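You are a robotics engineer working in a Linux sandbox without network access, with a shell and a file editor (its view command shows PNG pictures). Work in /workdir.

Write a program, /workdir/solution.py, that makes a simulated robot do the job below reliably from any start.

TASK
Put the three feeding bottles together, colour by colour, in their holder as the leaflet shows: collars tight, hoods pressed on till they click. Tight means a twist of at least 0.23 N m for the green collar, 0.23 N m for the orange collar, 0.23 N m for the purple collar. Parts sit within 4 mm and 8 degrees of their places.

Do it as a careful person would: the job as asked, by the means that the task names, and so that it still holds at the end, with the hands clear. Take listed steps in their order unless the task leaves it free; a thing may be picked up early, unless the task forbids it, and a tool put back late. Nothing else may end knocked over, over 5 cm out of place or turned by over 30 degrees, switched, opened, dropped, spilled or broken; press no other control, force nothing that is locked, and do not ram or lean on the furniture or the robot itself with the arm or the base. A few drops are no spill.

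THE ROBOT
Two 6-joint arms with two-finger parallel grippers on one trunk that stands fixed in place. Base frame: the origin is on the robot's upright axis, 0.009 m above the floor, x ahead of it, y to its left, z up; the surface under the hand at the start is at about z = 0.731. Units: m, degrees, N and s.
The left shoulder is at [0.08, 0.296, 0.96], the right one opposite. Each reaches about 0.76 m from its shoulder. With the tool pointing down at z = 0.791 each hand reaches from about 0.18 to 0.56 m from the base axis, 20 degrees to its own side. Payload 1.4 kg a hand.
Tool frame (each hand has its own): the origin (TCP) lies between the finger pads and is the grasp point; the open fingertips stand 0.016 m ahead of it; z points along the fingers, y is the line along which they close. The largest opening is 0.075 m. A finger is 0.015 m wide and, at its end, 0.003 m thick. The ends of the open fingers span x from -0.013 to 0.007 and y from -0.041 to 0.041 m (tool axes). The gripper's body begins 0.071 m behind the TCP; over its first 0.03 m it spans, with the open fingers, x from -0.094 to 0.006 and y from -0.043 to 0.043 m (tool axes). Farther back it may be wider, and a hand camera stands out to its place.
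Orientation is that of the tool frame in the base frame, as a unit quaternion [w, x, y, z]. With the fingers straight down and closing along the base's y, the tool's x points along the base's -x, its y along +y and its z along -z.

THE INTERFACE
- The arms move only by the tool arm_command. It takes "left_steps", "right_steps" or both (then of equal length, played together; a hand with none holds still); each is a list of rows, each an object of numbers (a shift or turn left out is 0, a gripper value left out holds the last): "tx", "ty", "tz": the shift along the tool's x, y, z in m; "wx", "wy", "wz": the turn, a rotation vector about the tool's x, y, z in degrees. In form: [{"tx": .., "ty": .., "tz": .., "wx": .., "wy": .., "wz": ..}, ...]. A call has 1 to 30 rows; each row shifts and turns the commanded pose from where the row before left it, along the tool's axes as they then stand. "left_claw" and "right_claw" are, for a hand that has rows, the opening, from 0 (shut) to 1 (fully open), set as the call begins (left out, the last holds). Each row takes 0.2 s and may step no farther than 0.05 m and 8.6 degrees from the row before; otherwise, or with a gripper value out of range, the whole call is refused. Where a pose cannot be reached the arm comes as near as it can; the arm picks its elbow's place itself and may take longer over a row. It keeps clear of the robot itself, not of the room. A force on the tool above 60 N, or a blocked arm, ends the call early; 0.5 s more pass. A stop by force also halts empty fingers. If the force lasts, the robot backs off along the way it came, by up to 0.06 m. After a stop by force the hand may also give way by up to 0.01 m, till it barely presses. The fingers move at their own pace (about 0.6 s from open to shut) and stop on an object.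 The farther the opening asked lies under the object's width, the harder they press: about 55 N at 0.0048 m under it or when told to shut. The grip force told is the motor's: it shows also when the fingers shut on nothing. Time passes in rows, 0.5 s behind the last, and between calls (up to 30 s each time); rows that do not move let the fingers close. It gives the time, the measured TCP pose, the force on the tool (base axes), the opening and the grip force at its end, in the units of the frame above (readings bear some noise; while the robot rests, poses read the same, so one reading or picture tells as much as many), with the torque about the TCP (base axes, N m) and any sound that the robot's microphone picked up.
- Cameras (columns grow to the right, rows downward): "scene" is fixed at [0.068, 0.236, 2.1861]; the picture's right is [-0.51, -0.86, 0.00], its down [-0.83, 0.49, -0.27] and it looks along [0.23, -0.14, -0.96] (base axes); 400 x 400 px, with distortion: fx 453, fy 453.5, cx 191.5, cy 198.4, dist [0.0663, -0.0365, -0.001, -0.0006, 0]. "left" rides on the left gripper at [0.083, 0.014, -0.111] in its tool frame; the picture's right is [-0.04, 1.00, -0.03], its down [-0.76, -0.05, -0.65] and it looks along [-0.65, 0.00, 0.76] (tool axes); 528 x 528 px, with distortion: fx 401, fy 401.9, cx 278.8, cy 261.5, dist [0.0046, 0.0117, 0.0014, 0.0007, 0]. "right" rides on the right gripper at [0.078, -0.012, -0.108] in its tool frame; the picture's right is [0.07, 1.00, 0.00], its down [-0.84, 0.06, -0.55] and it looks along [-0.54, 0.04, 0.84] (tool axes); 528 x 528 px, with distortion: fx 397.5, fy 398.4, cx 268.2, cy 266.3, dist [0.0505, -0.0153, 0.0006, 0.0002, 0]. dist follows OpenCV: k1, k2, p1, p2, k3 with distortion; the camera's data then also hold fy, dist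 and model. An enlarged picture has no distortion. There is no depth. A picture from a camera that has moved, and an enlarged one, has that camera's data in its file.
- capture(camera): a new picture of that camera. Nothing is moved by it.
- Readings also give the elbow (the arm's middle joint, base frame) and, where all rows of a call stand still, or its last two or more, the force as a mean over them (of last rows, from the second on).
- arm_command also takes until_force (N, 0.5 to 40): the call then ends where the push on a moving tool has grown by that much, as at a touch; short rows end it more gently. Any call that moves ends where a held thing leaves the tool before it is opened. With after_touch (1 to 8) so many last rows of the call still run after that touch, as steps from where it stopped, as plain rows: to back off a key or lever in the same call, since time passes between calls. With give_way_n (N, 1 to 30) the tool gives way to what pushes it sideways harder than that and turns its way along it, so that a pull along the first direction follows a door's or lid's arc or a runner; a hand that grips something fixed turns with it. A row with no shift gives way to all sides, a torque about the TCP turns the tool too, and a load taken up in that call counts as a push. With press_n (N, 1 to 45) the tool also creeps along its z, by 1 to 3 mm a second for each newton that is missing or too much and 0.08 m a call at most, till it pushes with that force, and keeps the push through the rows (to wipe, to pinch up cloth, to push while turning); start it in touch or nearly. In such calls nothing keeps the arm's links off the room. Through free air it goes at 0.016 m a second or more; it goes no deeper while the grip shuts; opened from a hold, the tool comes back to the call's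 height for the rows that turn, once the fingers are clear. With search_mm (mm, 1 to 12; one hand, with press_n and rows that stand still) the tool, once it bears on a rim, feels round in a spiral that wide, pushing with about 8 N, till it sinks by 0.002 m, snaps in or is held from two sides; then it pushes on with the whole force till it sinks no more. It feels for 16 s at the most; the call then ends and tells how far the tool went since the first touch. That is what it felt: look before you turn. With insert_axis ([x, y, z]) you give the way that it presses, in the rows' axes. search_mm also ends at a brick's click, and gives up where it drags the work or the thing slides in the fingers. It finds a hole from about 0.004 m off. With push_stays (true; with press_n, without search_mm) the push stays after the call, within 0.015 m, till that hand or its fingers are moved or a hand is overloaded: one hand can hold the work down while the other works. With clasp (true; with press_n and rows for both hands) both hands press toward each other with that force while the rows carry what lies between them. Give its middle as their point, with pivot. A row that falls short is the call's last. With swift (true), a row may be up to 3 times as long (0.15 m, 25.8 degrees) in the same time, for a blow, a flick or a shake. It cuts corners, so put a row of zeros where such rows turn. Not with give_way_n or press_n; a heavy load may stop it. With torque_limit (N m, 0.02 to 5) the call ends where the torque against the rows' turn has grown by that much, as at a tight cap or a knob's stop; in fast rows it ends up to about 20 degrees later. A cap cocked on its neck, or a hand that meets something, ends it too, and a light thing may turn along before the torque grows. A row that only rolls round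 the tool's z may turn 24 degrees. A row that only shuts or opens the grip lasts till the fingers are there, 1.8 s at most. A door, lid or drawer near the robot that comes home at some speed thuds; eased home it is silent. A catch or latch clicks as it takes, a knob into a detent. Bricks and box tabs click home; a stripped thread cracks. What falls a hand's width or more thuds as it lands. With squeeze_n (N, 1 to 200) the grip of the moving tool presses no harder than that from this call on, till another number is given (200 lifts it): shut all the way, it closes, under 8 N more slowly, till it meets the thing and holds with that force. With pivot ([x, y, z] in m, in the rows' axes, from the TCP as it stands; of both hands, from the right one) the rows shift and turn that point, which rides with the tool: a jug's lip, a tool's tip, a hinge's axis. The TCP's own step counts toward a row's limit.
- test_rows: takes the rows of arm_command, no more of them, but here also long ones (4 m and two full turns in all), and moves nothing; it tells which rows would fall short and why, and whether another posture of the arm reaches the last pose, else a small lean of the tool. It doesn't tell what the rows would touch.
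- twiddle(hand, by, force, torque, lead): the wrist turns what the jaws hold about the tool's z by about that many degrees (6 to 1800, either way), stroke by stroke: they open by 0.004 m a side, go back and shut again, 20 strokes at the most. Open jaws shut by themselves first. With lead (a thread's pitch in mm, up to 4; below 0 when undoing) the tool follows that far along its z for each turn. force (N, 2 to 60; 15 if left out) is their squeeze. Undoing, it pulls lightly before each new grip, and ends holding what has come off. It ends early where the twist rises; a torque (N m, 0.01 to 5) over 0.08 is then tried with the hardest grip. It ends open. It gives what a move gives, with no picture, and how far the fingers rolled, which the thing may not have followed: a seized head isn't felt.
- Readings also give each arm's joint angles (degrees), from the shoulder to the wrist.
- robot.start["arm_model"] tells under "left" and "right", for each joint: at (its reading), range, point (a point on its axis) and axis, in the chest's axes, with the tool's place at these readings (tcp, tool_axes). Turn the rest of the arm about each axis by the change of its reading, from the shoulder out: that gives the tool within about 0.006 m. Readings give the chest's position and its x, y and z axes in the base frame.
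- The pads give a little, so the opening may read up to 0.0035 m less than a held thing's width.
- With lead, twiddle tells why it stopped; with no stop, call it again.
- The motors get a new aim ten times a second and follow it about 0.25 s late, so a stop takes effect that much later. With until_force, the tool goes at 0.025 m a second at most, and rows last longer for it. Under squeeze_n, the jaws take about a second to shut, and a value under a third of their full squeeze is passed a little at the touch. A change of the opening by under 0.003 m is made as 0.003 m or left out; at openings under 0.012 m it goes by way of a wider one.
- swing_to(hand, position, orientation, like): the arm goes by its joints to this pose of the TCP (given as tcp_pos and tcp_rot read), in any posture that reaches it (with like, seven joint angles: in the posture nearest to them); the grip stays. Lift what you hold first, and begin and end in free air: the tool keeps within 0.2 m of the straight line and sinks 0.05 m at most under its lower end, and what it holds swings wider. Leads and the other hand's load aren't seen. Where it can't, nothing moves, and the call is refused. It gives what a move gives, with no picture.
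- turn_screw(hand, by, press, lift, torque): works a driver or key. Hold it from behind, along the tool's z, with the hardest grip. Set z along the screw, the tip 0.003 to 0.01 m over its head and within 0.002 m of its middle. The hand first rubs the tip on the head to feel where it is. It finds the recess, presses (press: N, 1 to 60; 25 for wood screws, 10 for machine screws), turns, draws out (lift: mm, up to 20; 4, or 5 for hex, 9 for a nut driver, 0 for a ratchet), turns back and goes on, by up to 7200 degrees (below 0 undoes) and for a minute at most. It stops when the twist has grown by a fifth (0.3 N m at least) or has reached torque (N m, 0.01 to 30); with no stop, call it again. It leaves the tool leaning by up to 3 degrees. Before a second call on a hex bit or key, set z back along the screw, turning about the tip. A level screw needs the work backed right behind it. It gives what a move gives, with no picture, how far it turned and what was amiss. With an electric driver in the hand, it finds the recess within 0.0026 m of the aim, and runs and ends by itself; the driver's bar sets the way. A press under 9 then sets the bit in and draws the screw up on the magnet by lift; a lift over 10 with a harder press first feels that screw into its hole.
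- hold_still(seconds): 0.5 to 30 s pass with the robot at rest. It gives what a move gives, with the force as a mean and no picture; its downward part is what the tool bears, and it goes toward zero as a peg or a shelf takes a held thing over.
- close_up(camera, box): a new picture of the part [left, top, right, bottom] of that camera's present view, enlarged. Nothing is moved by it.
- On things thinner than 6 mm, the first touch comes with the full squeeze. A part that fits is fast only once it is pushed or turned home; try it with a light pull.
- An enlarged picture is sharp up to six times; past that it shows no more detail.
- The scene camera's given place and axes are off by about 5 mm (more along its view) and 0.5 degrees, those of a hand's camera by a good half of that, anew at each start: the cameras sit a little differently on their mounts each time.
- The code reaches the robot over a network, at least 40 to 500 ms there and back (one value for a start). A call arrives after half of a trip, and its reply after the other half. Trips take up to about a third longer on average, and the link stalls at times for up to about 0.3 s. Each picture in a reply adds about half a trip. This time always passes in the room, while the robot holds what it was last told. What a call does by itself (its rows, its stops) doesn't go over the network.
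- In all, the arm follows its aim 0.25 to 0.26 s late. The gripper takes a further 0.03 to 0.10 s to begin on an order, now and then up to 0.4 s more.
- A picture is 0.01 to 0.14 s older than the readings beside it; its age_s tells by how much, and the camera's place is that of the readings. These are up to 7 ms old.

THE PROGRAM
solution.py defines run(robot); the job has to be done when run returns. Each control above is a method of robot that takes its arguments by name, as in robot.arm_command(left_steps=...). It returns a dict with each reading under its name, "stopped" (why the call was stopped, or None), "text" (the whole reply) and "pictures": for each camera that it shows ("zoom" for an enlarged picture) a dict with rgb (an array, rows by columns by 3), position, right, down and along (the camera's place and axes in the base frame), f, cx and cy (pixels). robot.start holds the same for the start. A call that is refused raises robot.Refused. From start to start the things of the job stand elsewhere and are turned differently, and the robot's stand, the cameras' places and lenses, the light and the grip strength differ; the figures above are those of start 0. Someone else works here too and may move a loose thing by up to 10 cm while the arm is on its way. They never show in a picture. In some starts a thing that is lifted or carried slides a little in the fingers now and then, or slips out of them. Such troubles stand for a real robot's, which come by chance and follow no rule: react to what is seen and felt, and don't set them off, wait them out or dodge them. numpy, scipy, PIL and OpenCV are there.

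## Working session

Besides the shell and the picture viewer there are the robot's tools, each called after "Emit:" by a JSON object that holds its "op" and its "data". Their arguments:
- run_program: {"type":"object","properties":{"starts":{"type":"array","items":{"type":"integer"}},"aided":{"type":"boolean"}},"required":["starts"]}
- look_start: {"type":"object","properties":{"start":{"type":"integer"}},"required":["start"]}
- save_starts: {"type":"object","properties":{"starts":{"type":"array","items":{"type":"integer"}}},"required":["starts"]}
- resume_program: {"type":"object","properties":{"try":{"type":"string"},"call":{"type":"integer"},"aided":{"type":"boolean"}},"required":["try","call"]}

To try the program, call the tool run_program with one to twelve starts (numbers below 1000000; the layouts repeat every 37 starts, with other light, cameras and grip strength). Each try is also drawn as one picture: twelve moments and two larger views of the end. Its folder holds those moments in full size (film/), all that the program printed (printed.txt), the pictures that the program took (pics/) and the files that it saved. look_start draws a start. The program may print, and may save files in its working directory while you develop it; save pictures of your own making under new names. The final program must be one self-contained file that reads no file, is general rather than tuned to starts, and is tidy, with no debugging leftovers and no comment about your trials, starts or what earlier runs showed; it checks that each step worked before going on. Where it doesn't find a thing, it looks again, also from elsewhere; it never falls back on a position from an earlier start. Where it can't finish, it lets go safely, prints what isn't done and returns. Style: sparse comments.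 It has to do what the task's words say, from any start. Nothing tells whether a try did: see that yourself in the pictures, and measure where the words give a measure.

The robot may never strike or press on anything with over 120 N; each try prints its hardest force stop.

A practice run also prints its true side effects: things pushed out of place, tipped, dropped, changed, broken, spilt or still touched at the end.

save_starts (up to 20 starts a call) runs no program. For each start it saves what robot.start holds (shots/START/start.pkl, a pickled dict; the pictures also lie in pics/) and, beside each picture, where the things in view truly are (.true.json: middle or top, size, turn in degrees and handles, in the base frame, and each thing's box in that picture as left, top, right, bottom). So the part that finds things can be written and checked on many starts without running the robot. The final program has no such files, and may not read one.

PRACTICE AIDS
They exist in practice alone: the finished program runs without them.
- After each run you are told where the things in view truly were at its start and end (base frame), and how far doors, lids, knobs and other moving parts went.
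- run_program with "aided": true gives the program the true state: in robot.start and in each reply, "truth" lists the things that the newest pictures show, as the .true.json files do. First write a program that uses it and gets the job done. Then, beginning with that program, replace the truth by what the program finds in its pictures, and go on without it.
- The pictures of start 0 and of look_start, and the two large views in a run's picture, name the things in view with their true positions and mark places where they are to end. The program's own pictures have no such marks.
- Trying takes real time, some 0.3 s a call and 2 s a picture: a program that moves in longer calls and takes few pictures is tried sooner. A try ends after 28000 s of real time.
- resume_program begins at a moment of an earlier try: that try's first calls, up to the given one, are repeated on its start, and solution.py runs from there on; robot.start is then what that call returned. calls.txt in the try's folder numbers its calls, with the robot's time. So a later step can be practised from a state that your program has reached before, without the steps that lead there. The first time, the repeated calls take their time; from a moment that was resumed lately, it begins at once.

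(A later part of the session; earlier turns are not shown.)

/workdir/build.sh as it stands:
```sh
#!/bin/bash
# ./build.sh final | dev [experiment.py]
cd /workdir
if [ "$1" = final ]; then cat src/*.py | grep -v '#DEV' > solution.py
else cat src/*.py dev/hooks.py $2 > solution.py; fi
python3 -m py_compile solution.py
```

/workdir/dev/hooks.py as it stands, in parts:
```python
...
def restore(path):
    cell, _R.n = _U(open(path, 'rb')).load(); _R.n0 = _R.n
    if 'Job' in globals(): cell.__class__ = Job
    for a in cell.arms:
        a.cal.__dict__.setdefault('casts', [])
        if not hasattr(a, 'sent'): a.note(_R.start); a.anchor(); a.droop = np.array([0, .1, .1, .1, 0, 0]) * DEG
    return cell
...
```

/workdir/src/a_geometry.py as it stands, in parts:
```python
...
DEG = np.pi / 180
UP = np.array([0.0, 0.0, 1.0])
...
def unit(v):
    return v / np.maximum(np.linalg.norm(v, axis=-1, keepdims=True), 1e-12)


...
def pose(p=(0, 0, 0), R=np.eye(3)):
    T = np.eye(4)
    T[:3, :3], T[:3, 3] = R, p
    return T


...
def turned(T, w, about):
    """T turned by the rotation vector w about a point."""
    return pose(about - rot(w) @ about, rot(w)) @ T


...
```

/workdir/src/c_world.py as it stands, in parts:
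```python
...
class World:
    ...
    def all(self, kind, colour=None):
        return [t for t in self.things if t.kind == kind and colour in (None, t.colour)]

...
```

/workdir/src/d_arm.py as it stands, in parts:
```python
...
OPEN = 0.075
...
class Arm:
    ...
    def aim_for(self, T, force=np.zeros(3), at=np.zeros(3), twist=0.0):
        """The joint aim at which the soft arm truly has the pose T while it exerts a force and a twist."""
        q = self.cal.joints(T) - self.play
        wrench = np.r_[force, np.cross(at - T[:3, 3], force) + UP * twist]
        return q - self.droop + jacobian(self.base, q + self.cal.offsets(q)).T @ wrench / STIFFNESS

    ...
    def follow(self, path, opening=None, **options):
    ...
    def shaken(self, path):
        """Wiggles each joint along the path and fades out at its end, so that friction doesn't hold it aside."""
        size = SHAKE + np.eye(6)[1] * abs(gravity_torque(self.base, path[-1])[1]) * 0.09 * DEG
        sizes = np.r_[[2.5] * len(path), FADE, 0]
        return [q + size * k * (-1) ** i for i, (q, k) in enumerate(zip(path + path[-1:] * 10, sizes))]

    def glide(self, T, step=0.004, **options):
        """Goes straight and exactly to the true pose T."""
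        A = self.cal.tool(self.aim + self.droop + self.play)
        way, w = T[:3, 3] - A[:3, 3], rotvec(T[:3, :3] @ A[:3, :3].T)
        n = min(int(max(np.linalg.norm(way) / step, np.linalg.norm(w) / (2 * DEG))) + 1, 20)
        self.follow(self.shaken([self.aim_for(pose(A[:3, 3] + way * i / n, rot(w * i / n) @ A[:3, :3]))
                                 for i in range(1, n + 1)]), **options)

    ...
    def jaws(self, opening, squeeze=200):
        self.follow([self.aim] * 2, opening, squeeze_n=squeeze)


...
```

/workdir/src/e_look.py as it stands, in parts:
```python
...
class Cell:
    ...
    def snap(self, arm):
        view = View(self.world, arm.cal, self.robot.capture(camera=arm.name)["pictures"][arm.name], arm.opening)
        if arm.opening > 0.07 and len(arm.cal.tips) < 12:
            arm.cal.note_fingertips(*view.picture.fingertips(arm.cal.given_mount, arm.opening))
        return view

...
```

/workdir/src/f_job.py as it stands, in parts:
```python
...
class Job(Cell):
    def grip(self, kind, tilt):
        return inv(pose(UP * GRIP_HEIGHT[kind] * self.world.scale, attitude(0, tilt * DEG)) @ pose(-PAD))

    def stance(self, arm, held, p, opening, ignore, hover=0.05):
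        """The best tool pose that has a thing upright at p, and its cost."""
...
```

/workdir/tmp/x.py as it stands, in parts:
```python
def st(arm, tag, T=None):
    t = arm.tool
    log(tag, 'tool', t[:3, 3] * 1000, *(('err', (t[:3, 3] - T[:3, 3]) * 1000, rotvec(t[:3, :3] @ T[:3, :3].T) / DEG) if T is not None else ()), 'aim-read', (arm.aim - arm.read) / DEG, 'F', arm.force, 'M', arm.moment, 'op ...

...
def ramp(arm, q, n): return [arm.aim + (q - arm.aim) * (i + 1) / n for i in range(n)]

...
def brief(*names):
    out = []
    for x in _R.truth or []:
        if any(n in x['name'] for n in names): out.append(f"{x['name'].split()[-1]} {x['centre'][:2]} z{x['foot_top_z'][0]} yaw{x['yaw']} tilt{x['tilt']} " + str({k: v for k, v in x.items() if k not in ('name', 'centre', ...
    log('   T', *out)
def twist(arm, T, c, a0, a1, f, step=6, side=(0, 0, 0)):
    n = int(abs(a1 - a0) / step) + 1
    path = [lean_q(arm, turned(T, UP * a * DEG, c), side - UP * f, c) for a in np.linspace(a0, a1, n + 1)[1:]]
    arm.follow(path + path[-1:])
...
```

View /workdir/tmp/a.png

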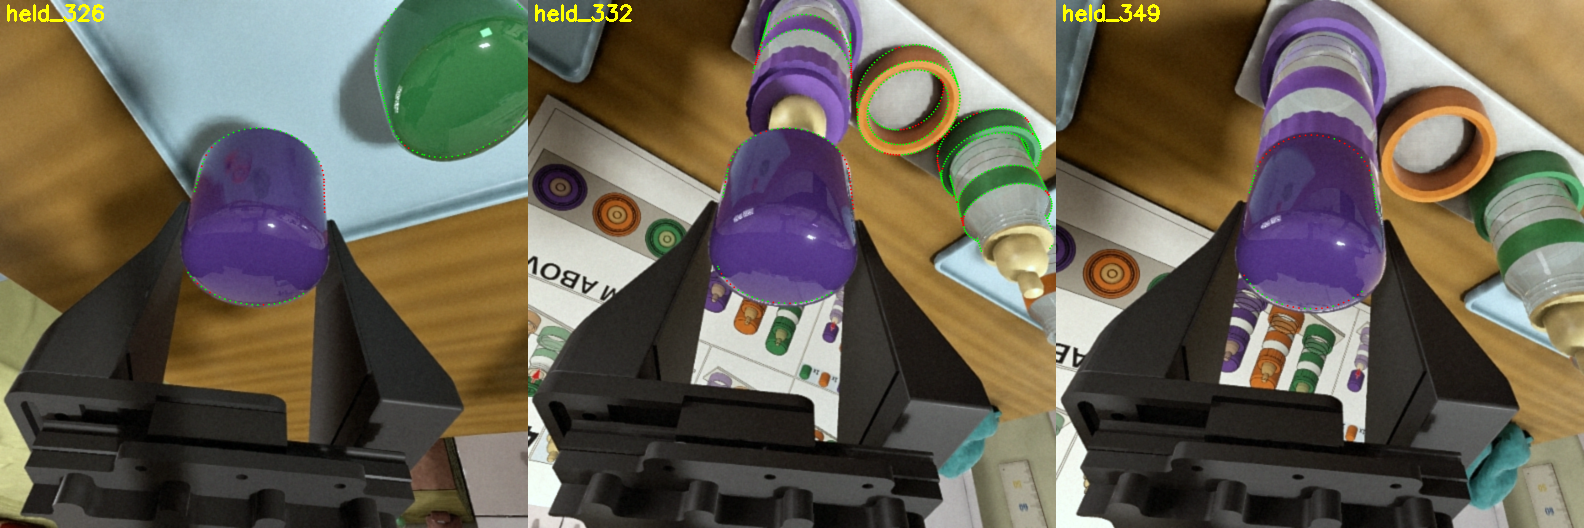

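```bash
cd /workdir && cat dev/x1.py > tmp/x.py; cat >> tmp/x.py <<'E'
def experiment(robot):
    cell = restore('/workdir/runs/017_start12/ck_312_tight.pkl'); w = cell.world; arm = cell.right; s = w.scale
    pb = w.all('bottle', 'purple')[0]; ring = w.all('ring', 'purple')[0]
    p = ring.p + UP * 0.088 * s; c = p + UP * 0.01; foot = ring.p + UP * 0.01
    T = cell.stance(arm, cell.grip('collar', 10), p, OPEN, w.things)[1]
    u = unit(w.all('ring', 'green')[0].p - ring.p)
    def A(a, lean=0): return turned(turned(T, UP * a * DEG, c), np.cross(UP, u) * lean * DEG, foot)
    def regrip(a0, a1):
        arm.follow(ramp(arm, arm.aim_for(A(a0), -UP * 3, c), 6)); arm.glide(A(a0)); arm.jaws(OPEN); twist(arm, T, c, a0, a1, 0, 8); arm.glide(A(a1)); arm.jaws(0)
    def test(a0, f, side, lean):
        F = side * u - UP * f
        arm.follow(ramp(arm, arm.aim_for(A(a0, lean), F, c), 6))
        for k in (0, 1):
            arm.follow([arm.aim_for(A(a0 - 12 * k - 3 * j, lean), F, c) for j in (1, 2, 3, 4)]); st(arm, f'f{f} s{side} l{lean}', A(a0 - 12 * k - 12))
        cell.snap(arm); brief('purple feed', 'holder')
    regrip(0, 50)
    test(50, 10, 0, 0); test(26, 10, 3, 3); test(2, 10, 5, 4); test(-22, 10, 7, 4)
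    regrip(-46, 50)
    test(50, 22, 6, 4); test(26, 22, 8, 4); test(2, 22, 10, 4); test(-22, 22, 12, 4)
    regrip(-46, 0)
    for d in (0.01, 0.02, 0.03):
        arm.follow(arm.shaken(ramp(arm, arm.aim_for(pose(d * u) @ T, 2 * u, foot), 4))); st(arm, f'drag {d}', T); cell.snap(arm); brief('purple feed', 'holder')
    for d in (0.02, 0.0, -0.02, -0.04, -0.06):
        arm.follow(arm.shaken(ramp(arm, arm.aim_for(pose(d * u) @ T, -2 * u, foot), 6))); st(arm, f'drag {d}', T); cell.snap(arm); brief('purple feed', 'holder')
E
./build.sh dev tmp/x.py; cat > dev/lay.py <<'E'
import json,numpy as np
for s in range(37):
    T={x['name']:x for f in ('scene','left','right') for x in json.load(open(f'/workdir/shots/{s}/pics/000_{f}.true.json'))['things']}
    if 'bottle holder' not in T: print(s,'-'); continue
    x=T['bottle holder']; a=np.radians(x['yaw']); c=np.array(x['centre'][:2])
    R=[c+k*.078*x['size'][0]/.232*np.array([np.cos(a),np.sin(a)]) for k in (-1,0,1)]
    L=np.array([np.linalg.norm(r-[.06,.3]) for r in R]); Rr=np.array([np.linalg.norm(r-[.06,-.3]) for r in R])
    print(s,c,int(x['yaw']),'Lmax %.2f Rmax %.2f nearer max %.2f'%(L.max(),Rr.max(),np.minimum(L,Rr).max()),[k for k in T if not any(w in k for w in('bottle','nipple','collar','hood'))])
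E
python3 dev/lay.py
```

```text
0 [0.517 0.093] -88 Lmax 0.54 Rmax 0.65 nearer max 0.54 []
1 [ 0.496 -0.2  ] -110 Lmax 0.71 Rmax 0.50 nearer max 0.50 []
2 [0.544 0.084] -97 Lmax 0.56 Rmax 0.68 nearer max 0.56 []
3 [ 0.552 -0.021] -86 Lmax 0.64 Rmax 0.61 nearer max 0.57 []
4 [0.49  0.083] -85 Lmax 0.53 Rmax 0.63 nearer max 0.53 []
5 [ 0.407 -0.147] -103 Lmax 0.62 Rmax 0.43 nearer max 0.43 []
6 [ 0.549 -0.091] -100 Lmax 0.67 Rmax 0.58 nearer max 0.58 []
7 [ 0.452 -0.059] -98 Lmax 0.58 Rmax 0.51 nearer max 0.49 []
8 [0.486 0.075] -88 Lmax 0.52 Rmax 0.62 nearer max 0.52 []
9 [0.433 0.047] -87 Lmax 0.50 Rmax 0.56 nearer max 0.47 []
10 [0.441 0.036] -100 Lmax 0.50 Rmax 0.58 nearer max 0.46 []
11 [0.454 0.209] -77 Lmax 0.44 Rmax 0.69 nearer max 0.44 []
12 [0.424 0.044] -78 Lmax 0.51 Rmax 0.55 nearer max 0.46 []
13 [0.431 0.141] -86 Lmax 0.45 Rmax 0.64 nearer max 0.45 []
14 [0.443 0.114] -72 Lmax 0.49 Rmax 0.61 nearer max 0.49 []
15 [0.546 0.063] -81 Lmax 0.59 Rmax 0.64 nearer max 0.58 []
16 [0.529 0.096] -95 Lmax 0.54 Rmax 0.67 nearer max 0.54 []
17 [0.542 0.084] -76 Lmax 0.58 Rmax 0.65 nearer max 0.58 []
18 [ 0.572 -0.184] -111 Lmax 0.74 Rmax 0.57 nearer max 0.57 []
19 [ 0.594 -0.107] -93 Lmax 0.72 Rmax 0.61 nearer max 0.61 []
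20 [0.525 0.218] -74 Lmax 0.51 Rmax 0.74 nearer max 0.51 []
21 [ 0.479 -0.123] -103 Lmax 0.64 Rmax 0.50 nearer max 0.50 []
22 [ 0.469 -0.152] -101 Lmax 0.66 Rmax 0.48 nearer max 0.48 []
23 [ 0.41  -0.075] -131 Lmax 0.53 Rmax 0.49 nearer max 0.49 []
24 [ 0.479 -0.076] -82 Lmax 0.62 Rmax 0.51 nearer max 0.51 []
25 [ 0.566 -0.116] -93 Lmax 0.70 Rmax 0.57 nearer max 0.57 []
26 [ 0.437 -0.045] -101 Lmax 0.56 Rmax 0.52 nearer max 0.47 []
27 [0.452 0.095] -90 Lmax 0.48 Rmax 0.61 nearer max 0.48 []
28 [0.392 0.164] -71 Lmax 0.41 Rmax 0.62 nearer max 0.41 []
29 [ 0.458 -0.007] -83 Lmax 0.56 Rmax 0.54 nearer max 0.49 []
30 [ 0.441 -0.132] -89 Lmax 0.64 Rmax 0.45 nearer max 0.45 []
31 [ 0.55  -0.095] -104 Lmax 0.66 Rmax 0.58 nearer max 0.58 []
32 [0.483 0.161] -72 Lmax 0.50 Rmax 0.67 nearer max 0.50 []
33 [0.515 0.023] -82 Lmax 0.58 Rmax 0.60 nearer max 0.53 []
34 [0.487 0.044] -76 Lmax 0.55 Rmax 0.58 nearer max 0.52 []
35 [0.556 0.003] -100 Lmax 0.61 Rmax 0.63 nearer max 0.58 []
36 [0.423 0.018] -92 Lmax 0.51 Rmax 0.54 nearer max 0.46 []
```

Emit:
{"op": "resume_program", "data": {"try": "017_start12", "call": 312, "aided": true}}

```text
start 12: the program ran to its end; ended at 790 s after 66 calls; force stops 0; side effects: feed collar purple is still touched; picture: runs/019_start12/film.png
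truly, at the start (base frame, m): bottle holder middle [0.424, 0.044, 0.758], turned -78.0 degrees; green feeding bottle middle [0.379, 0.325, 0.799], turned -20.0 degrees; silicone nipple middle [0.251, 0.362, 0.768], turned -174.0 degrees; orange feeding bottle middle [0.425, 0.27, 0.799], turned -177.0 degrees; silicone nipple middle [0.277, 0.304, 0.768], turned -50.0 degrees; purple feeding bottle middle [0.411, 0.402, 0.799], turned 100.0 degrees; silicone nipple middle [0.293, 0.244, 0.768], turned 34.0 degrees; green collar middle [0.372, -0.281, 0.756], turned 0.0 degrees; green hood middle [0.513, -0.268, 0.77], turned -101.0 degrees; orange collar middle [0.413, -0.357, 0.756], turned -156.0 degrees; orange hood middle [0.484, -0.21, 0.77], turned 122.0 degrees; purple collar middle [0.391, -0.19, 0.756], turned 71.0 degrees; purple hood middle [0.525, -0.347, 0.77], turned 175.0 degrees; bottle tray middle [0.343, 0.328, 0.748], turned -81.0 degrees; collar tray middle [0.451, -0.28, 0.748], turned -85.0 degrees
truly, at the end (base frame, m): bottle holder middle [0.446, -0.005, 0.758], turned -85.0 degrees; green feeding bottle middle [0.438, 0.079, 0.804], turned -63.0 degrees; silicone nipple middle [0.439, 0.078, 0.875], turned 90.0 degrees; orange feeding bottle middle [0.425, 0.27, 0.799], turned -177.0 degrees; silicone nipple middle [0.277, 0.304, 0.768], turned -50.0 degrees; purple feeding bottle middle [0.457, -0.091, 0.807], turned 63.0 degrees; silicone nipple middle [0.464, -0.095, 0.878], turned 53.0 degrees; green collar middle [0.372, -0.281, 0.756], turned 0.0 degrees; green hood middle [0.513, -0.268, 0.77], turned -101.0 degrees; orange collar middle [0.413, -0.357, 0.756], turned -156.0 degrees; orange hood middle [0.484, -0.21, 0.77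], turned 122.0 degrees; purple collar middle [0.461, -0.093, 0.858], turned -34.0 degrees; purple hood middle [0.525, -0.347, 0.77], turned 175.0 degrees; collar tray middle [0.451, -0.28, 0.748], turned -85.0 degrees; bottle set leaflet middle [0.695, 0.065, 0.875], turned -84.0 degrees; bottle tray middle [0.343, 0.328, 0.748], turned -81.0 degrees
```

```bash
cd /workdir && ./L 019_start12 | head -150; wc -l src/*.py dev/*.py
```

```text
[320 681.8] f10 s0 l0 tool [441.5 -47.7 858.2] err [-1.8 -1.4 -6.] [-0.42 0.58 1.97] aim-read [-0.06 2.53 1.04 -0.37 0.01 -1.84] F [0.5 -0.6 4.4] M [-0.02 0.05 0.05] open 51.0 55.0
[321 683.5] f10 s0 l0 tool [440.6 -47.3 858.1] err [-2.4 -1.1 -6.1] [-0.42 0.4 1.97] aim-read [-0.18 2.78 0.58 0.06 -0.03 -1.74] F [-0.4 0. 5.2] M [0. 0.07 0.06] open 51.0 54.9
[322 683.5] T holder [0.424, 0.045] z0.742 yaw-78.0 tilt0 bottle [0.439, -0.036] z0.75 yaw-133.0 tilt1 
[324 687.6] f10 s3 l3 tool [438.5 -38.8 858.9] err [-4.3 7.3 -5.3] [-2.22 0.37 2.22] aim-read [0.78 2.79 0.32 -2.08 1.97 -2.58] F [0.1 -2.7 6.5] M [-0.07 0.04 0.12] open 51.0 55.1
[325 689.3] f10 s3 l3 tool [437.8 -37.7 858.8] err [-4.8 8.2 -5.3] [-2.65 0.12 2.34] aim-read [0.47 2.68 0.49 -2.1 2.33 -2.59] F [-1.4 -5. 5.8] M [-0.11 0. 0.09] open 51.0 54.7
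[326 689.3] T holder [0.424, 0.045] z0.742 yaw-78.0 tilt0 bottle [0.439, -0.034] z0.75 yaw-157.0 tilt4 
[328 693.4] f10 s5 l4 tool [437.5 -34.4 859.] err [-5. 11.2 -5.1] [-2.81 -0.09 2.03] aim-read [1.2 2.97 -0.25 -2.75 3.62 -2.95] F [-1.9 -6.6 6.] M [-0.24 -0.05 0.12] open 51.0 55.5
[329 695.0] f10 s5 l4 tool [437.9 -33.6 859.1] err [-4.5 11.7 -5.1] [-3.35 -0.52 2.62] aim-read [0.92 2.85 -0.03 -2.68 4.15 -3.43] F [-2.1 -6.5 6.] M [-0.23 -0.09 0.09] open 51.0 55.0
[330 695.0] T holder [0.424, 0.045] z0.742 yaw-78.0 tilt0 bottle [0.44, -0.033] z0.75 yaw179.0 tilt5 
[332 699.3] f10 s7 l4 tool [437. -27.8 859.1] err [-5.4 17.2 -5.1] [-2.51 -0.51 2.24] aim-read [1.2 2.6 0.1 -3.6 5.3 -3.1] F [-0.1 -6. 7.7] M [-0.32 -0.04 0.1] open 51.0 55.3
[333 700.9] f10 s7 l4 tool [436.9 -26.4 859.] err [-5.5 18.3 -5.2] [-2.2 -0.45 3.13] aim-read [1.15 2.61 0.12 -3.22 4.9 -3.91] F [-0.5 -6.4 8.] M [-0.3 -0.08 0.18] open 51.0 55.1
[334 700.9] T holder [0.423, 0.053] z0.742 yaw-79.0 tilt0 bottle [0.438, -0.026] z0.75 yaw156.0 tilt4 
[342 720.6] f22 s6 l4 tool [438.4 -35.7 859.1] err [-4.9 10.6 -5.] [-2.37 0.61 2.64] aim-read [1.8 6.4 2.1 -5.6 5.7 -3.2] F [-0.7 -7.1 18.9] M [-0.07 -0.03 0.18] open 51.3 54.8
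[343 722.3] f22 s6 l4 tool [437.3 -34.5 859.1] err [-5.8 11.7 -5.] [-2.63 0.6 2.5] aim-read [1.6 6.2 2.4 -5.8 5.6 -3.2] F [0.1 -6. 18.8] M [-0.13 -0.06 0.15] open 51.3 55.0
[344 722.3] T holder [0.423, 0.051] z0.742 yaw-79.0 tilt0 bottle [0.438, -0.028] z0.75 yaw133.0 tilt3 
[346 726.6] f22 s8 l4 tool [436.7 -31.6 859.4] err [-6.2 14.4 -4.7] [-2.48 0.32 3.49] aim-read [1.8 6.2 2.2 -6.7 7. -4.5] F [1.3 -9. 21.2] M [-0.22 -0.12 0.26] open 51.3 55.3
[347 728.2] f22 s8 l4 tool [435.8 -30.5 859.4] err [-6.8 15.3 -4.8] [-2.9 0.11 3.2] aim-read [1.5 6.1 2.4 -6.6 7.3 -4.3] F [1.2 -7. 18.2] M [-0.31 -0.16 0.18] open 51.3 54.7
[348 728.2] T holder [0.423, 0.051] z0.742 yaw-79.0 tilt0 bottle [0.439, -0.027] z0.749 yaw109.0 tilt5 
[350 732.3] f22 s10 l4 tool [435.4 -28.1 859.3] err [-7.1 17.5 -4.8] [-2.78 -0.1 4.18] aim-read [1.8 6. 2.3 -7.4 8.7 -5.7] F [-2.2 -9.6 19.1] M [-0.42 -0.27 0.28] open 51.3 54.9
[351 734.0] f22 s10 l4 tool [435.5 -28.1 859.2] err [-6.9 17.2 -4.9] [-2.85 -0.12 4.06] aim-read [1.9 6. 2.3 -7.3 8.5 -5.8] F [-0.8 -10.1 19.4] M [-0.42 -0.23 0.27] open 51.3 55.0
[352 734.0] T holder [0.423, 0.051] z0.742 yaw-79.0 tilt0 bottle [0.439, -0.027] z0.749 yaw86.0 tilt4 
[354 738.2] f22 s12 l4 tool [433.6 -10.6 857.7] err [-8.8 34.4 -6.5] [0.77 -0.14 3.49] aim-read [1.8 5.8 1.9 -6.1 7.4 -4.6] F [-1.7 -7.3 16.9] M [-0.72 -0.39 0.12] open 51.3 55.5
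[355 739.9] f22 s12 l4 tool [432.9 -9. 857.6] err [-9.5 35.8 -6.5] [0.67 -0.18 4.23] aim-read [1.5 5.7 2.1 -6. 7.3 -5.] F [-0.1 -7.9 19.6] M [-0.7 -0.22 0.21] open 51.3 54.4
[356 739.9] T holder [0.432, 0.075] z0.742 yaw-85.0 tilt0 bottle [0.438, -0.007] z0.75 yaw63.0 tilt0 
[363 758.1] drag 0.01 tool [437.4 -30.6 862.3] err [-5.2 15.2 -1.8] [1.06 0.52 0.25] aim-read [0.24 -0.18 -0.82 -1.05 1.65 -0.29] F [-1.3 -3. -2.] M [-0.11 -0.02 -0.06] open 50.8 55.3
[364 758.1] T holder [0.432, 0.076] z0.742 yaw-86.0 tilt0 bottle [0.441, -0.012] z0.751 yaw64.0 tilt7 
[365 762.3] drag 0.02 tool [438.4 -22.2 864.] err [-4.2 23.6 -0.1] [0.475 0.293 0.069] aim-read [0.38 -0.72 0.52 -2.08 2.23 -0.35] F [1.5 -0.7 -1.3] M [-0.2 -0.02 0.02] open 50.6 54.3
[366 762.3] T holder [0.431, 0.08] z0.742 yaw-86.0 tilt0 bottle [0.441, -0.006] z0.753 yaw64.0 tilt7 
[367 766.4] drag 0.03 tool [438.5 -18.8 864.] err [-4.1 27. -0.1] [-0.748 -0.13 -0.15] aim-read [0.7 -0.57 0.24 -2.44 3.41 -0.68] F [1.6 -1.1 -0.8] M [-0.24 -0.02 -0.02] open 50.6 54.6
[368 766.4] T holder [0.431, 0.08] z0.742 yaw-86.0 tilt0 bottle [0.441, -0.004] z0.753 yaw63.0 tilt6 
[369 770.9] drag 0.02 tool [439.4 -31.8 860.3] err [-3.2 14. -3.8] [-1.39 -0.16 -0.08] aim-read [-0.45 -0.1 -0.52 1.77 -1.58 0.32] F [-1.3 0.6 -1.] M [0.15 0. 0.03] open 50.6 54.5
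[370 770.9] T holder [0.431, 0.074] z0.742 yaw-86.0 tilt0 bottle [0.44, -0.012] z0.75 yaw63.0 tilt6 
[371 775.5] drag 0.0 tool [442.5 -50.8 860.5] err [-0.1 -5. -3.6] [-1.18 0.01 0.04] aim-read [-0.45 -0.12 -0.47 1.6 -1.89 0.25] F [0. 0.2 -0.7] M [0.1 0.01 0.01] open 50.6 54.1
[372 775.5] T holder [0.434, 0.055] z0.742 yaw-86.0 tilt0 bottle [0.443, -0.031] z0.75 yaw64.0 tilt6 
[373 780.0] drag -0.02 tool [446.2 -72.3 862.1] err [3.5 -26.5 -2.] [-1.63 0.09 -0.1] aim-read [-0.37 -0.15 -0.12 0.83 -1.56 0.25] F [-1.2 0.1 -0.9] M [0.1 0.02 0.01] open 50.6 54.3
[374 780.0] T holder [0.438, 0.033] z0.742 yaw-86.0 tilt0 bottle [0.448, -0.053] z0.752 yaw63.0 tilt6 
[375 784.5] drag -0.04 tool [449.7 -90.2 862.9] err [7.1 -44.4 -1.3] [-1.4 0.25 -0.1] aim-read [-0.47 -0.35 0.36 0.4 -1.83 0.37] F [-0.6 1.1 0.] M [0.11 0.03 0.01] open 50.6 54.0
[376 784.5] T holder [0.441, 0.015] z0.742 yaw-86.0 tilt0 bottle [0.452, -0.071] z0.753 yaw63.0 tilt6 
[377 789.0] drag -0.06 tool [454.1 -110.7 862.1] err [11.5 -64.9 -2.1] [-1.42 0.12 -0.12] aim-read [-0.36 -0.34 0.09 0.62 -1.77 0.27] F [-0.2 2.3 -0.6] M [0.13 -0.01 0.01] open 50.6 54.4
[378 789.0] T holder [0.446, -0.005] z0.742 yaw-85.0 tilt0 bottle [0.457, -0.091] z0.751 yaw63.0 tilt6 
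[378 789.0] cpu 0.7711
   121 src/a_geometry.py
   279 src/b_vision.py
   238 src/c_world.py
   166 src/d_arm.py
   174 src/e_look.py
    31 src/f_job.py
    85 dev/ba0.py
    33 dev/col.py
    18 dev/drift.py
    17 dev/e1.py
    23 dev/e2.py
    38 dev/e3.py
    20 dev/e4.py
    11 dev/err0.py
    24 dev/err1.py
    19 dev/err2.py
    20 dev/err3.py
    28 dev/fric.py
    67 dev/hooks.py
    59 dev/kin.py
     8 dev/lay.py
    31 dev/lib.py
     9 dev/m.py
    14 dev/mont.py
    17 dev/stats.py
    19 dev/stiff.py
     9 dev/stiff2.py
    23 dev/t1.py
    21 dev/t4.py
    29 dev/t5.py
    22 dev/t6.py
     8 dev/t7.py
   111 dev/vis0.py
    13 dev/wb.py
    81 dev/x1.py
  1886 total
```

```bash
cd /workdir && cat src/a_geometry.py src/d_arm.py
```

```text
"""Assembles three feeding bottles in their holder: bottles, nipples, collars, hoods."""
import cv2
import numpy as np
from scipy.ndimage import gaussian_filter1d, uniform_filter1d
from scipy.spatial.transform import Rotation

DEG = np.pi / 180
UP = np.array([0.0, 0.0, 1.0])
COLOURS = ("green", "orange", "purple")


class Trouble(Exception):
    """A step did not work."""


# ---------------------------------------------------------------- geometry

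def unit(v):
    return v / np.maximum(np.linalg.norm(v, axis=-1, keepdims=True), 1e-12)


def rot(v):
    return cv2.Rodrigues(np.asarray(v, float))[0]


def rotvec(R):
    return Rotation.from_matrix(R).as_rotvec()


def pose(p=(0, 0, 0), R=np.eye(3)):
    T = np.eye(4)
    T[:3, :3], T[:3, 3] = R, p
    return T


def inv(T):
    return pose(-T[:3, :3].T @ T[:3, 3], T[:3, :3].T)


def apply(T, X):
    return np.asarray(X) @ T[:3, :3].T + T[:3, 3]


def turned(T, w, about):
    """T turned by the rotation vector w about a point."""
    return pose(about - rot(w) @ about, rot(w)) @ T


def swing(a, b):
    """The shortest rotation vector that takes direction a to b."""
    c = np.cross(a, b)
    n = np.linalg.norm(c)
    if n < 1e-9:
        return np.zeros(3) if a @ b > 0 else np.pi * unit(np.cross(a, [1, 0.3, 0]))
    return c / n * np.arctan2(n, a @ b)


def flat(a, b):
    return np.hypot(a[0] - b[0], a[1] - b[1])


# ---------------------------------------------------------------- kinematics

FLIP = np.diag([-1.0, 1.0, -1.0])
LINKS = np.array([[0, 0, 0], [0.02, 0, 0], [0, 0, 0.264], [0.245, 0, 0.06], [0, 0, -0.074], [0, 0, 0]])
AXES = np.eye(3)[[2, 1, 1, 1, 0, 2]]
ZERO = np.array([0, 0, 90, 90, 0, 0]) * DEG
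TOOL = pose([-0.044, 0, -0.1663], FLIP)
LOW = np.array([-120, -60, 35, -85, -85, -115]) * DEG
HIGH = np.array([120, 110, 160, 86, 85, 115]) * DEG


def chain(base, q):
    """The tool pose, and a point and the direction of each joint's axis."""
    T, points, axes = pose(base), [], []
    for link, axis, angle in zip(LINKS, AXES, q - ZERO):
        T = T @ pose(link, rot(axis * angle))
        points.append(T[:3, 3])
        axes.append(T[:3, :3] @ axis)
    return T @ TOOL, np.array(points), np.array(axes)


def inverse(base, T):
    """Joint angles for one or many tool poses."""
    W = T @ inv(TOOL)
    x, y, z = np.moveaxis(W[..., :3, 3] - base, -1, 0)
    yaw = np.arctan2(y, x)
    c, s = np.cos(yaw)[..., None], np.sin(yaw)[..., None]
    out, side = c * W[..., 0, :3] + s * W[..., 1, :3], c * W[..., 1, :3] - s * W[..., 0, :3]
    pitch = np.arctan2(out[..., 2], W[..., 2, 2])
    r = np.hypot(x, y) - LINKS[1, 0] - LINKS[4, 2] * np.sin(pitch)
    z = z - LINKS[4, 2] * np.cos(pitch)
    a, b = LINKS[2, 2], np.linalg.norm(LINKS[3])
    bend = np.arccos(np.clip((r * r + z * z - a * a - b * b) / (2 * a * b), -1, 1))
    shoulder = np.arctan2(r, z) - np.arctan2(b * np.sin(bend), a + b * np.cos(bend))
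    elbow = bend + np.arctan2(LINKS[3, 2], LINKS[3, 0])
    return np.stack([yaw, shoulder, elbow, pitch + np.pi - shoulder - elbow,
                     -np.arcsin(np.clip(side[..., 2], -1, 1)), np.arctan2(side[..., 0], side[..., 1])], -1)


def slack(q):
    return np.minimum(q - LOW, HIGH - q).min(-1)


def jacobian(base, q):
    T, points, axes = chain(base, q)
    return np.vstack([np.cross(axes, T[:3, 3] - points).T, axes.T])


def gravity_torque(base, q):
    T, points, axes = chain(base, q)
    centres = np.vstack([(points[:-1] + points[1:]) / 2, apply(T, [-0.035, 0, -0.095])])
    weights = np.triu(np.ones((6, 6))) * [0, 12, 9, 4.5, 4, 6]
    return -np.cross(axes, weights @ centres - weights.sum(1)[:, None] * points)[:, 2]


def attitude(heading, tilt, roll=0.0):
    """Fingers down, leaning forward by tilt toward the heading; they close level if roll is 0."""
    return rot(UP * heading) @ rot([0, -tilt, 0]) @ FLIP @ rot(UP * roll)


# ---------------------------------------------------------------- moving an arm

OPEN = 0.075
STIFFNESS = np.array([80.0, 80, 80, 10, 10, 10])
SHAKE = np.array([0.7, 0.75, -1.2, 1.1, -1.1, -1.1]) * DEG
FADE = np.linspace(2.7, 1.4, 9)


class Arm:
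    """Drives one arm along joint paths and keeps track of where it is aimed."""

    def __init__(self, robot, name):
        self.robot, self.name, self.side = robot, name, 1 if name == "left" else -1
        start = robot.start
        points = start["arm_model"][name]["point"]
        self.base = np.r_[points[0][:2], points[1][2]] + start["chest position"]
        self.note(start)
        self.cal = Calibration(self.base, inv(self.tcp(self.read)) @ camera_pose(start["pictures"][name]))
        self.aim, self.sent = self.read, self.tcp(self.read)
        self.droop, self.play = np.array([0, 0.1, 0.1, 0.1, 0, 0]) * DEG, np.zeros(6)
        self.load = None

    def tcp(self, q):
        return chain(self.base, q)[0]

    def note(self, reply):
        w, x, y, z = reply[self.name + "_tcp_rot"]
        self.read = inverse(self.base, pose(reply[self.name + "_tcp_pos"], Rotation.from_quat([x, y, z, w]).as_matrix()))
        self.opening = reply[self.name + "_gripper_width"]
        self.force, self.moment = np.array(reply[self.name + "_force"]), np.array(reply[self.name + "_moment"])
        self.reply = reply
        return reply

    @property
    def tool(self):
        return self.cal.tool(self.read + self.play)

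    def aim_for(self, T, force=np.zeros(3), at=np.zeros(3), twist=0.0):
        """The joint aim at which the soft arm truly has the pose T while it exerts a force and a twist."""
        q = self.cal.joints(T) - self.play
        wrench = np.r_[force, np.cross(at - T[:3, 3], force) + UP * twist]
        return q - self.droop + jacobian(self.base, q + self.cal.offsets(q)).T @ wrench / STIFFNESS

    def rows(self, path):
        """Rows for a path, rounded as the robot takes them, and the pose that they end in."""
        T, steps = self.sent, []
        for q in path:
            D = inv(T) @ self.tcp(q)
            steps.append(np.r_[D[:3, 3].round(4), (rotvec(D[:3, :3]) / DEG).round(2)])
            T = T @ pose(steps[-1][:3], rot(steps[-1][3:] * DEG))
        long = (np.linalg.norm(np.reshape(steps, (-1, 2, 3)), axis=2) > [0.049, 8.5]).any()
        rows = [dict(zip(("tx", "ty", "tz", "wx", "wy", "wz"), map(float, s))) for s in steps]
        return {self.name + "_steps": rows}, {"swift": True} if long else {}, T

    def allowed(self, path):
        picks = np.unique(np.linspace(0, len(path) - 1, 30).round().astype(int))
        return "fall short" not in self.robot.test_rows(**self.rows([path[i] for i in picks])[0])["text"]

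    def follow(self, path, opening=None, **options):
        if opening is not None:
            options[self.name + "_claw"] = float(np.clip(opening / OPEN, 0, 1))
        for i in range(0, len(path), 30):
            rows, pace, end = self.rows(path[i:i + 30])
            reply = self.note(self.robot.arm_command(**rows, **pace, **options))
            self.aim, self.sent = path[i:i + 30][-1], end
            if reply["stopped"] or "out of reach" in reply["text"]:
                self.anchor()
                raise Trouble(f"the {self.name} arm was stopped ({reply['stopped'] or 'out of reach'})")
        return reply

    def anchor(self):
        """Makes the aim known again by setting it to where the arm is."""
        self.aim, self.sent = self.read, self.tcp(self.read)
        x, y, z, w = Rotation.from_matrix(self.sent[:3, :3]).as_quat()
        try:
            self.note(self.robot.swing_to(hand=self.name, position=self.sent[:3, 3].tolist(), orientation=[w, x, y, z]))
        except self.robot.Refused:
            pass

    def eased(self, a, b, pace=1.0):
        """A joint path from a to b that starts and ends gently."""
        twist = jacobian(self.base, (a + b) / 2) @ (b - a)
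        need = max(np.linalg.norm(twist[:3]) / 0.03, np.linalg.norm(twist[3:]) / (5.3 * DEG), np.abs(b - a).max() / (8 * DEG))
        n = int(need / pace) + 2
        return [a + (b - a) * (1 - np.cos(np.pi * i / n)) / 2 for i in range(1, n + 1)]

    def travel(self, path, **options):
        self.follow(path, **options)
        self.play = np.zeros(6)

    def shaken(self, path):
        """Wiggles each joint along the path and fades out at its end, so that friction doesn't hold it aside."""
        size = SHAKE + np.eye(6)[1] * abs(gravity_torque(self.base, path[-1])[1]) * 0.09 * DEG
        sizes = np.r_[[2.5] * len(path), FADE, 0]
        return [q + size * k * (-1) ** i for i, (q, k) in enumerate(zip(path + path[-1:] * 10, sizes))]

    def glide(self, T, step=0.004, **options):
        """Goes straight and exactly to the true pose T."""
        A = self.cal.tool(self.aim + self.droop + self.play)
        way, w = T[:3, 3] - A[:3, 3], rotvec(T[:3, :3] @ A[:3, :3].T)
        n = min(int(max(np.linalg.norm(way) / step, np.linalg.norm(w) / (2 * DEG))) + 1, 20)
        self.follow(self.shaken([self.aim_for(pose(A[:3, 3] + way * i / n, rot(w * i / n) @ A[:3, :3]))
                                 for i in range(1, n + 1)]), **options)

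    def settle(self, T, tolerance=0.0012, tries=3):
        """Comes to rest at T in free air, and learns how far the joints droop."""
        for _ in range(tries):
            self.glide(T)
            self.droop = np.clip(0.7 * self.droop + 0.3 * (self.read - self.aim), -0.4 * DEG, 0.5 * DEG)
            log('settle', (self.tool[:3, 3] - T[:3, 3]) * 1000, (self.read - self.aim) / DEG)  #DEV
            if np.linalg.norm((self.tool[:3, 3] - T[:3, 3]) * [1, 1, 0.5]) < tolerance:
                break

    def jaws(self, opening, squeeze=200):
        self.follow([self.aim] * 2, opening, squeeze_n=squeeze)


# ---------------------------------------------------------------- keeping clear

FINGER_BALLS = np.array([(4, 13, 3), (-4, 13, 3), (4, 0, 6), (-15, 0, 6), (2, -18, 11), (-15, -18, 11),
                         (-33, -18, 11), (0, -36, 17), (-25, -36, 17), (-50, -36, 15), (-3, -55, 23),
                         (-30, -55, 23), (-58, -55, 23), (-85, -58, 22)]) / 1000
BODY_BALLS = np.array([(x, y, -85, 21) for x in (-10, -44, -78) for y in (-32, 0, 32)]
                      + [(-44, 0, -120, 36), (-44, 0, -166, 45), (15, 0, -118, 12), (38, 0, -118, 14),
                         (60, 0, -118, 16), (88, 0, -115, 28)]) / 1000


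def hand_balls(opening):
    x, z, thick = FINGER_BALLS.T
    return np.vstack([np.c_[x, side * (opening + thick) / 2, z, thick / 2] for side in (1, -1)] + [BODY_BALLS])


def arm_balls(base, q):
    """Balls round the forearm and wrist for one or many postures."""
    yaw, upper, fore, wrist = np.moveaxis(np.cumsum((q - ZERO)[..., :4] * [0, 1, 1, 1], -1) + q[..., :1] * [1, 0, 0, 0], -1, 0)

    def link(x, z, pitch):
        r = x * np.cos(pitch) + z * np.sin(pitch)
        return np.stack([r * np.cos(yaw), r * np.sin(yaw), z * np.cos(pitch) - x * np.sin(pitch), 0 * r], -1)

    elbow = np.r_[base, 0.045] + link(LINKS[1, 0], 0, 0 * yaw) + link(0, LINKS[2, 2], upper)
    reach = link(LINKS[3, 0], LINKS[3, 2], fore)
    return np.stack([elbow + reach * k / 4 for k in range(5)] + [elbow + reach + link(0.06, -0.074, wrist)], -2)


def box_gap(X, low, high):
    d = np.maximum(low - X, X - high)
    return np.linalg.norm(np.maximum(d, 0), axis=-1) + np.minimum(d.max(-1), 0)


def gaps(world, balls, ignore=()):
    """How far each ball (x, y, z, radius) is from the things, the leaflet and the beam under the shoulders."""
    X, s, floor = balls[..., :3], world.scale, world.height("tray")
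    gap = box_gap(X, [-0.2, -0.52, 0.83], [0.15, 0.52, 0.9])
    for t in world.things:
        if t not in ignore:
            x = apply(inv(t.T), X)
            rz = np.stack([np.hypot(x[..., 0], x[..., 1]), x[..., 2]], -1)
            gap = np.minimum(gap, box_gap(rz, [-1, 0], [t.shape.radius * s, t.shape.height * s]))
    if world.bench is not None:
        ahead, aside, up = np.moveaxis(apply(inv(world.bench), X), -1, 0)
        gap = np.minimum(gap, np.max([(0.13 + 0.5 * up - ahead) * 0.9, np.abs(aside) - 0.25, up - 0.28], 0))
    rim = np.where(balls[..., 3] > 0.006, 0.012, -0.008)
    return np.minimum(gap, X[..., 2] - floor - rim) - balls[..., 3]
```

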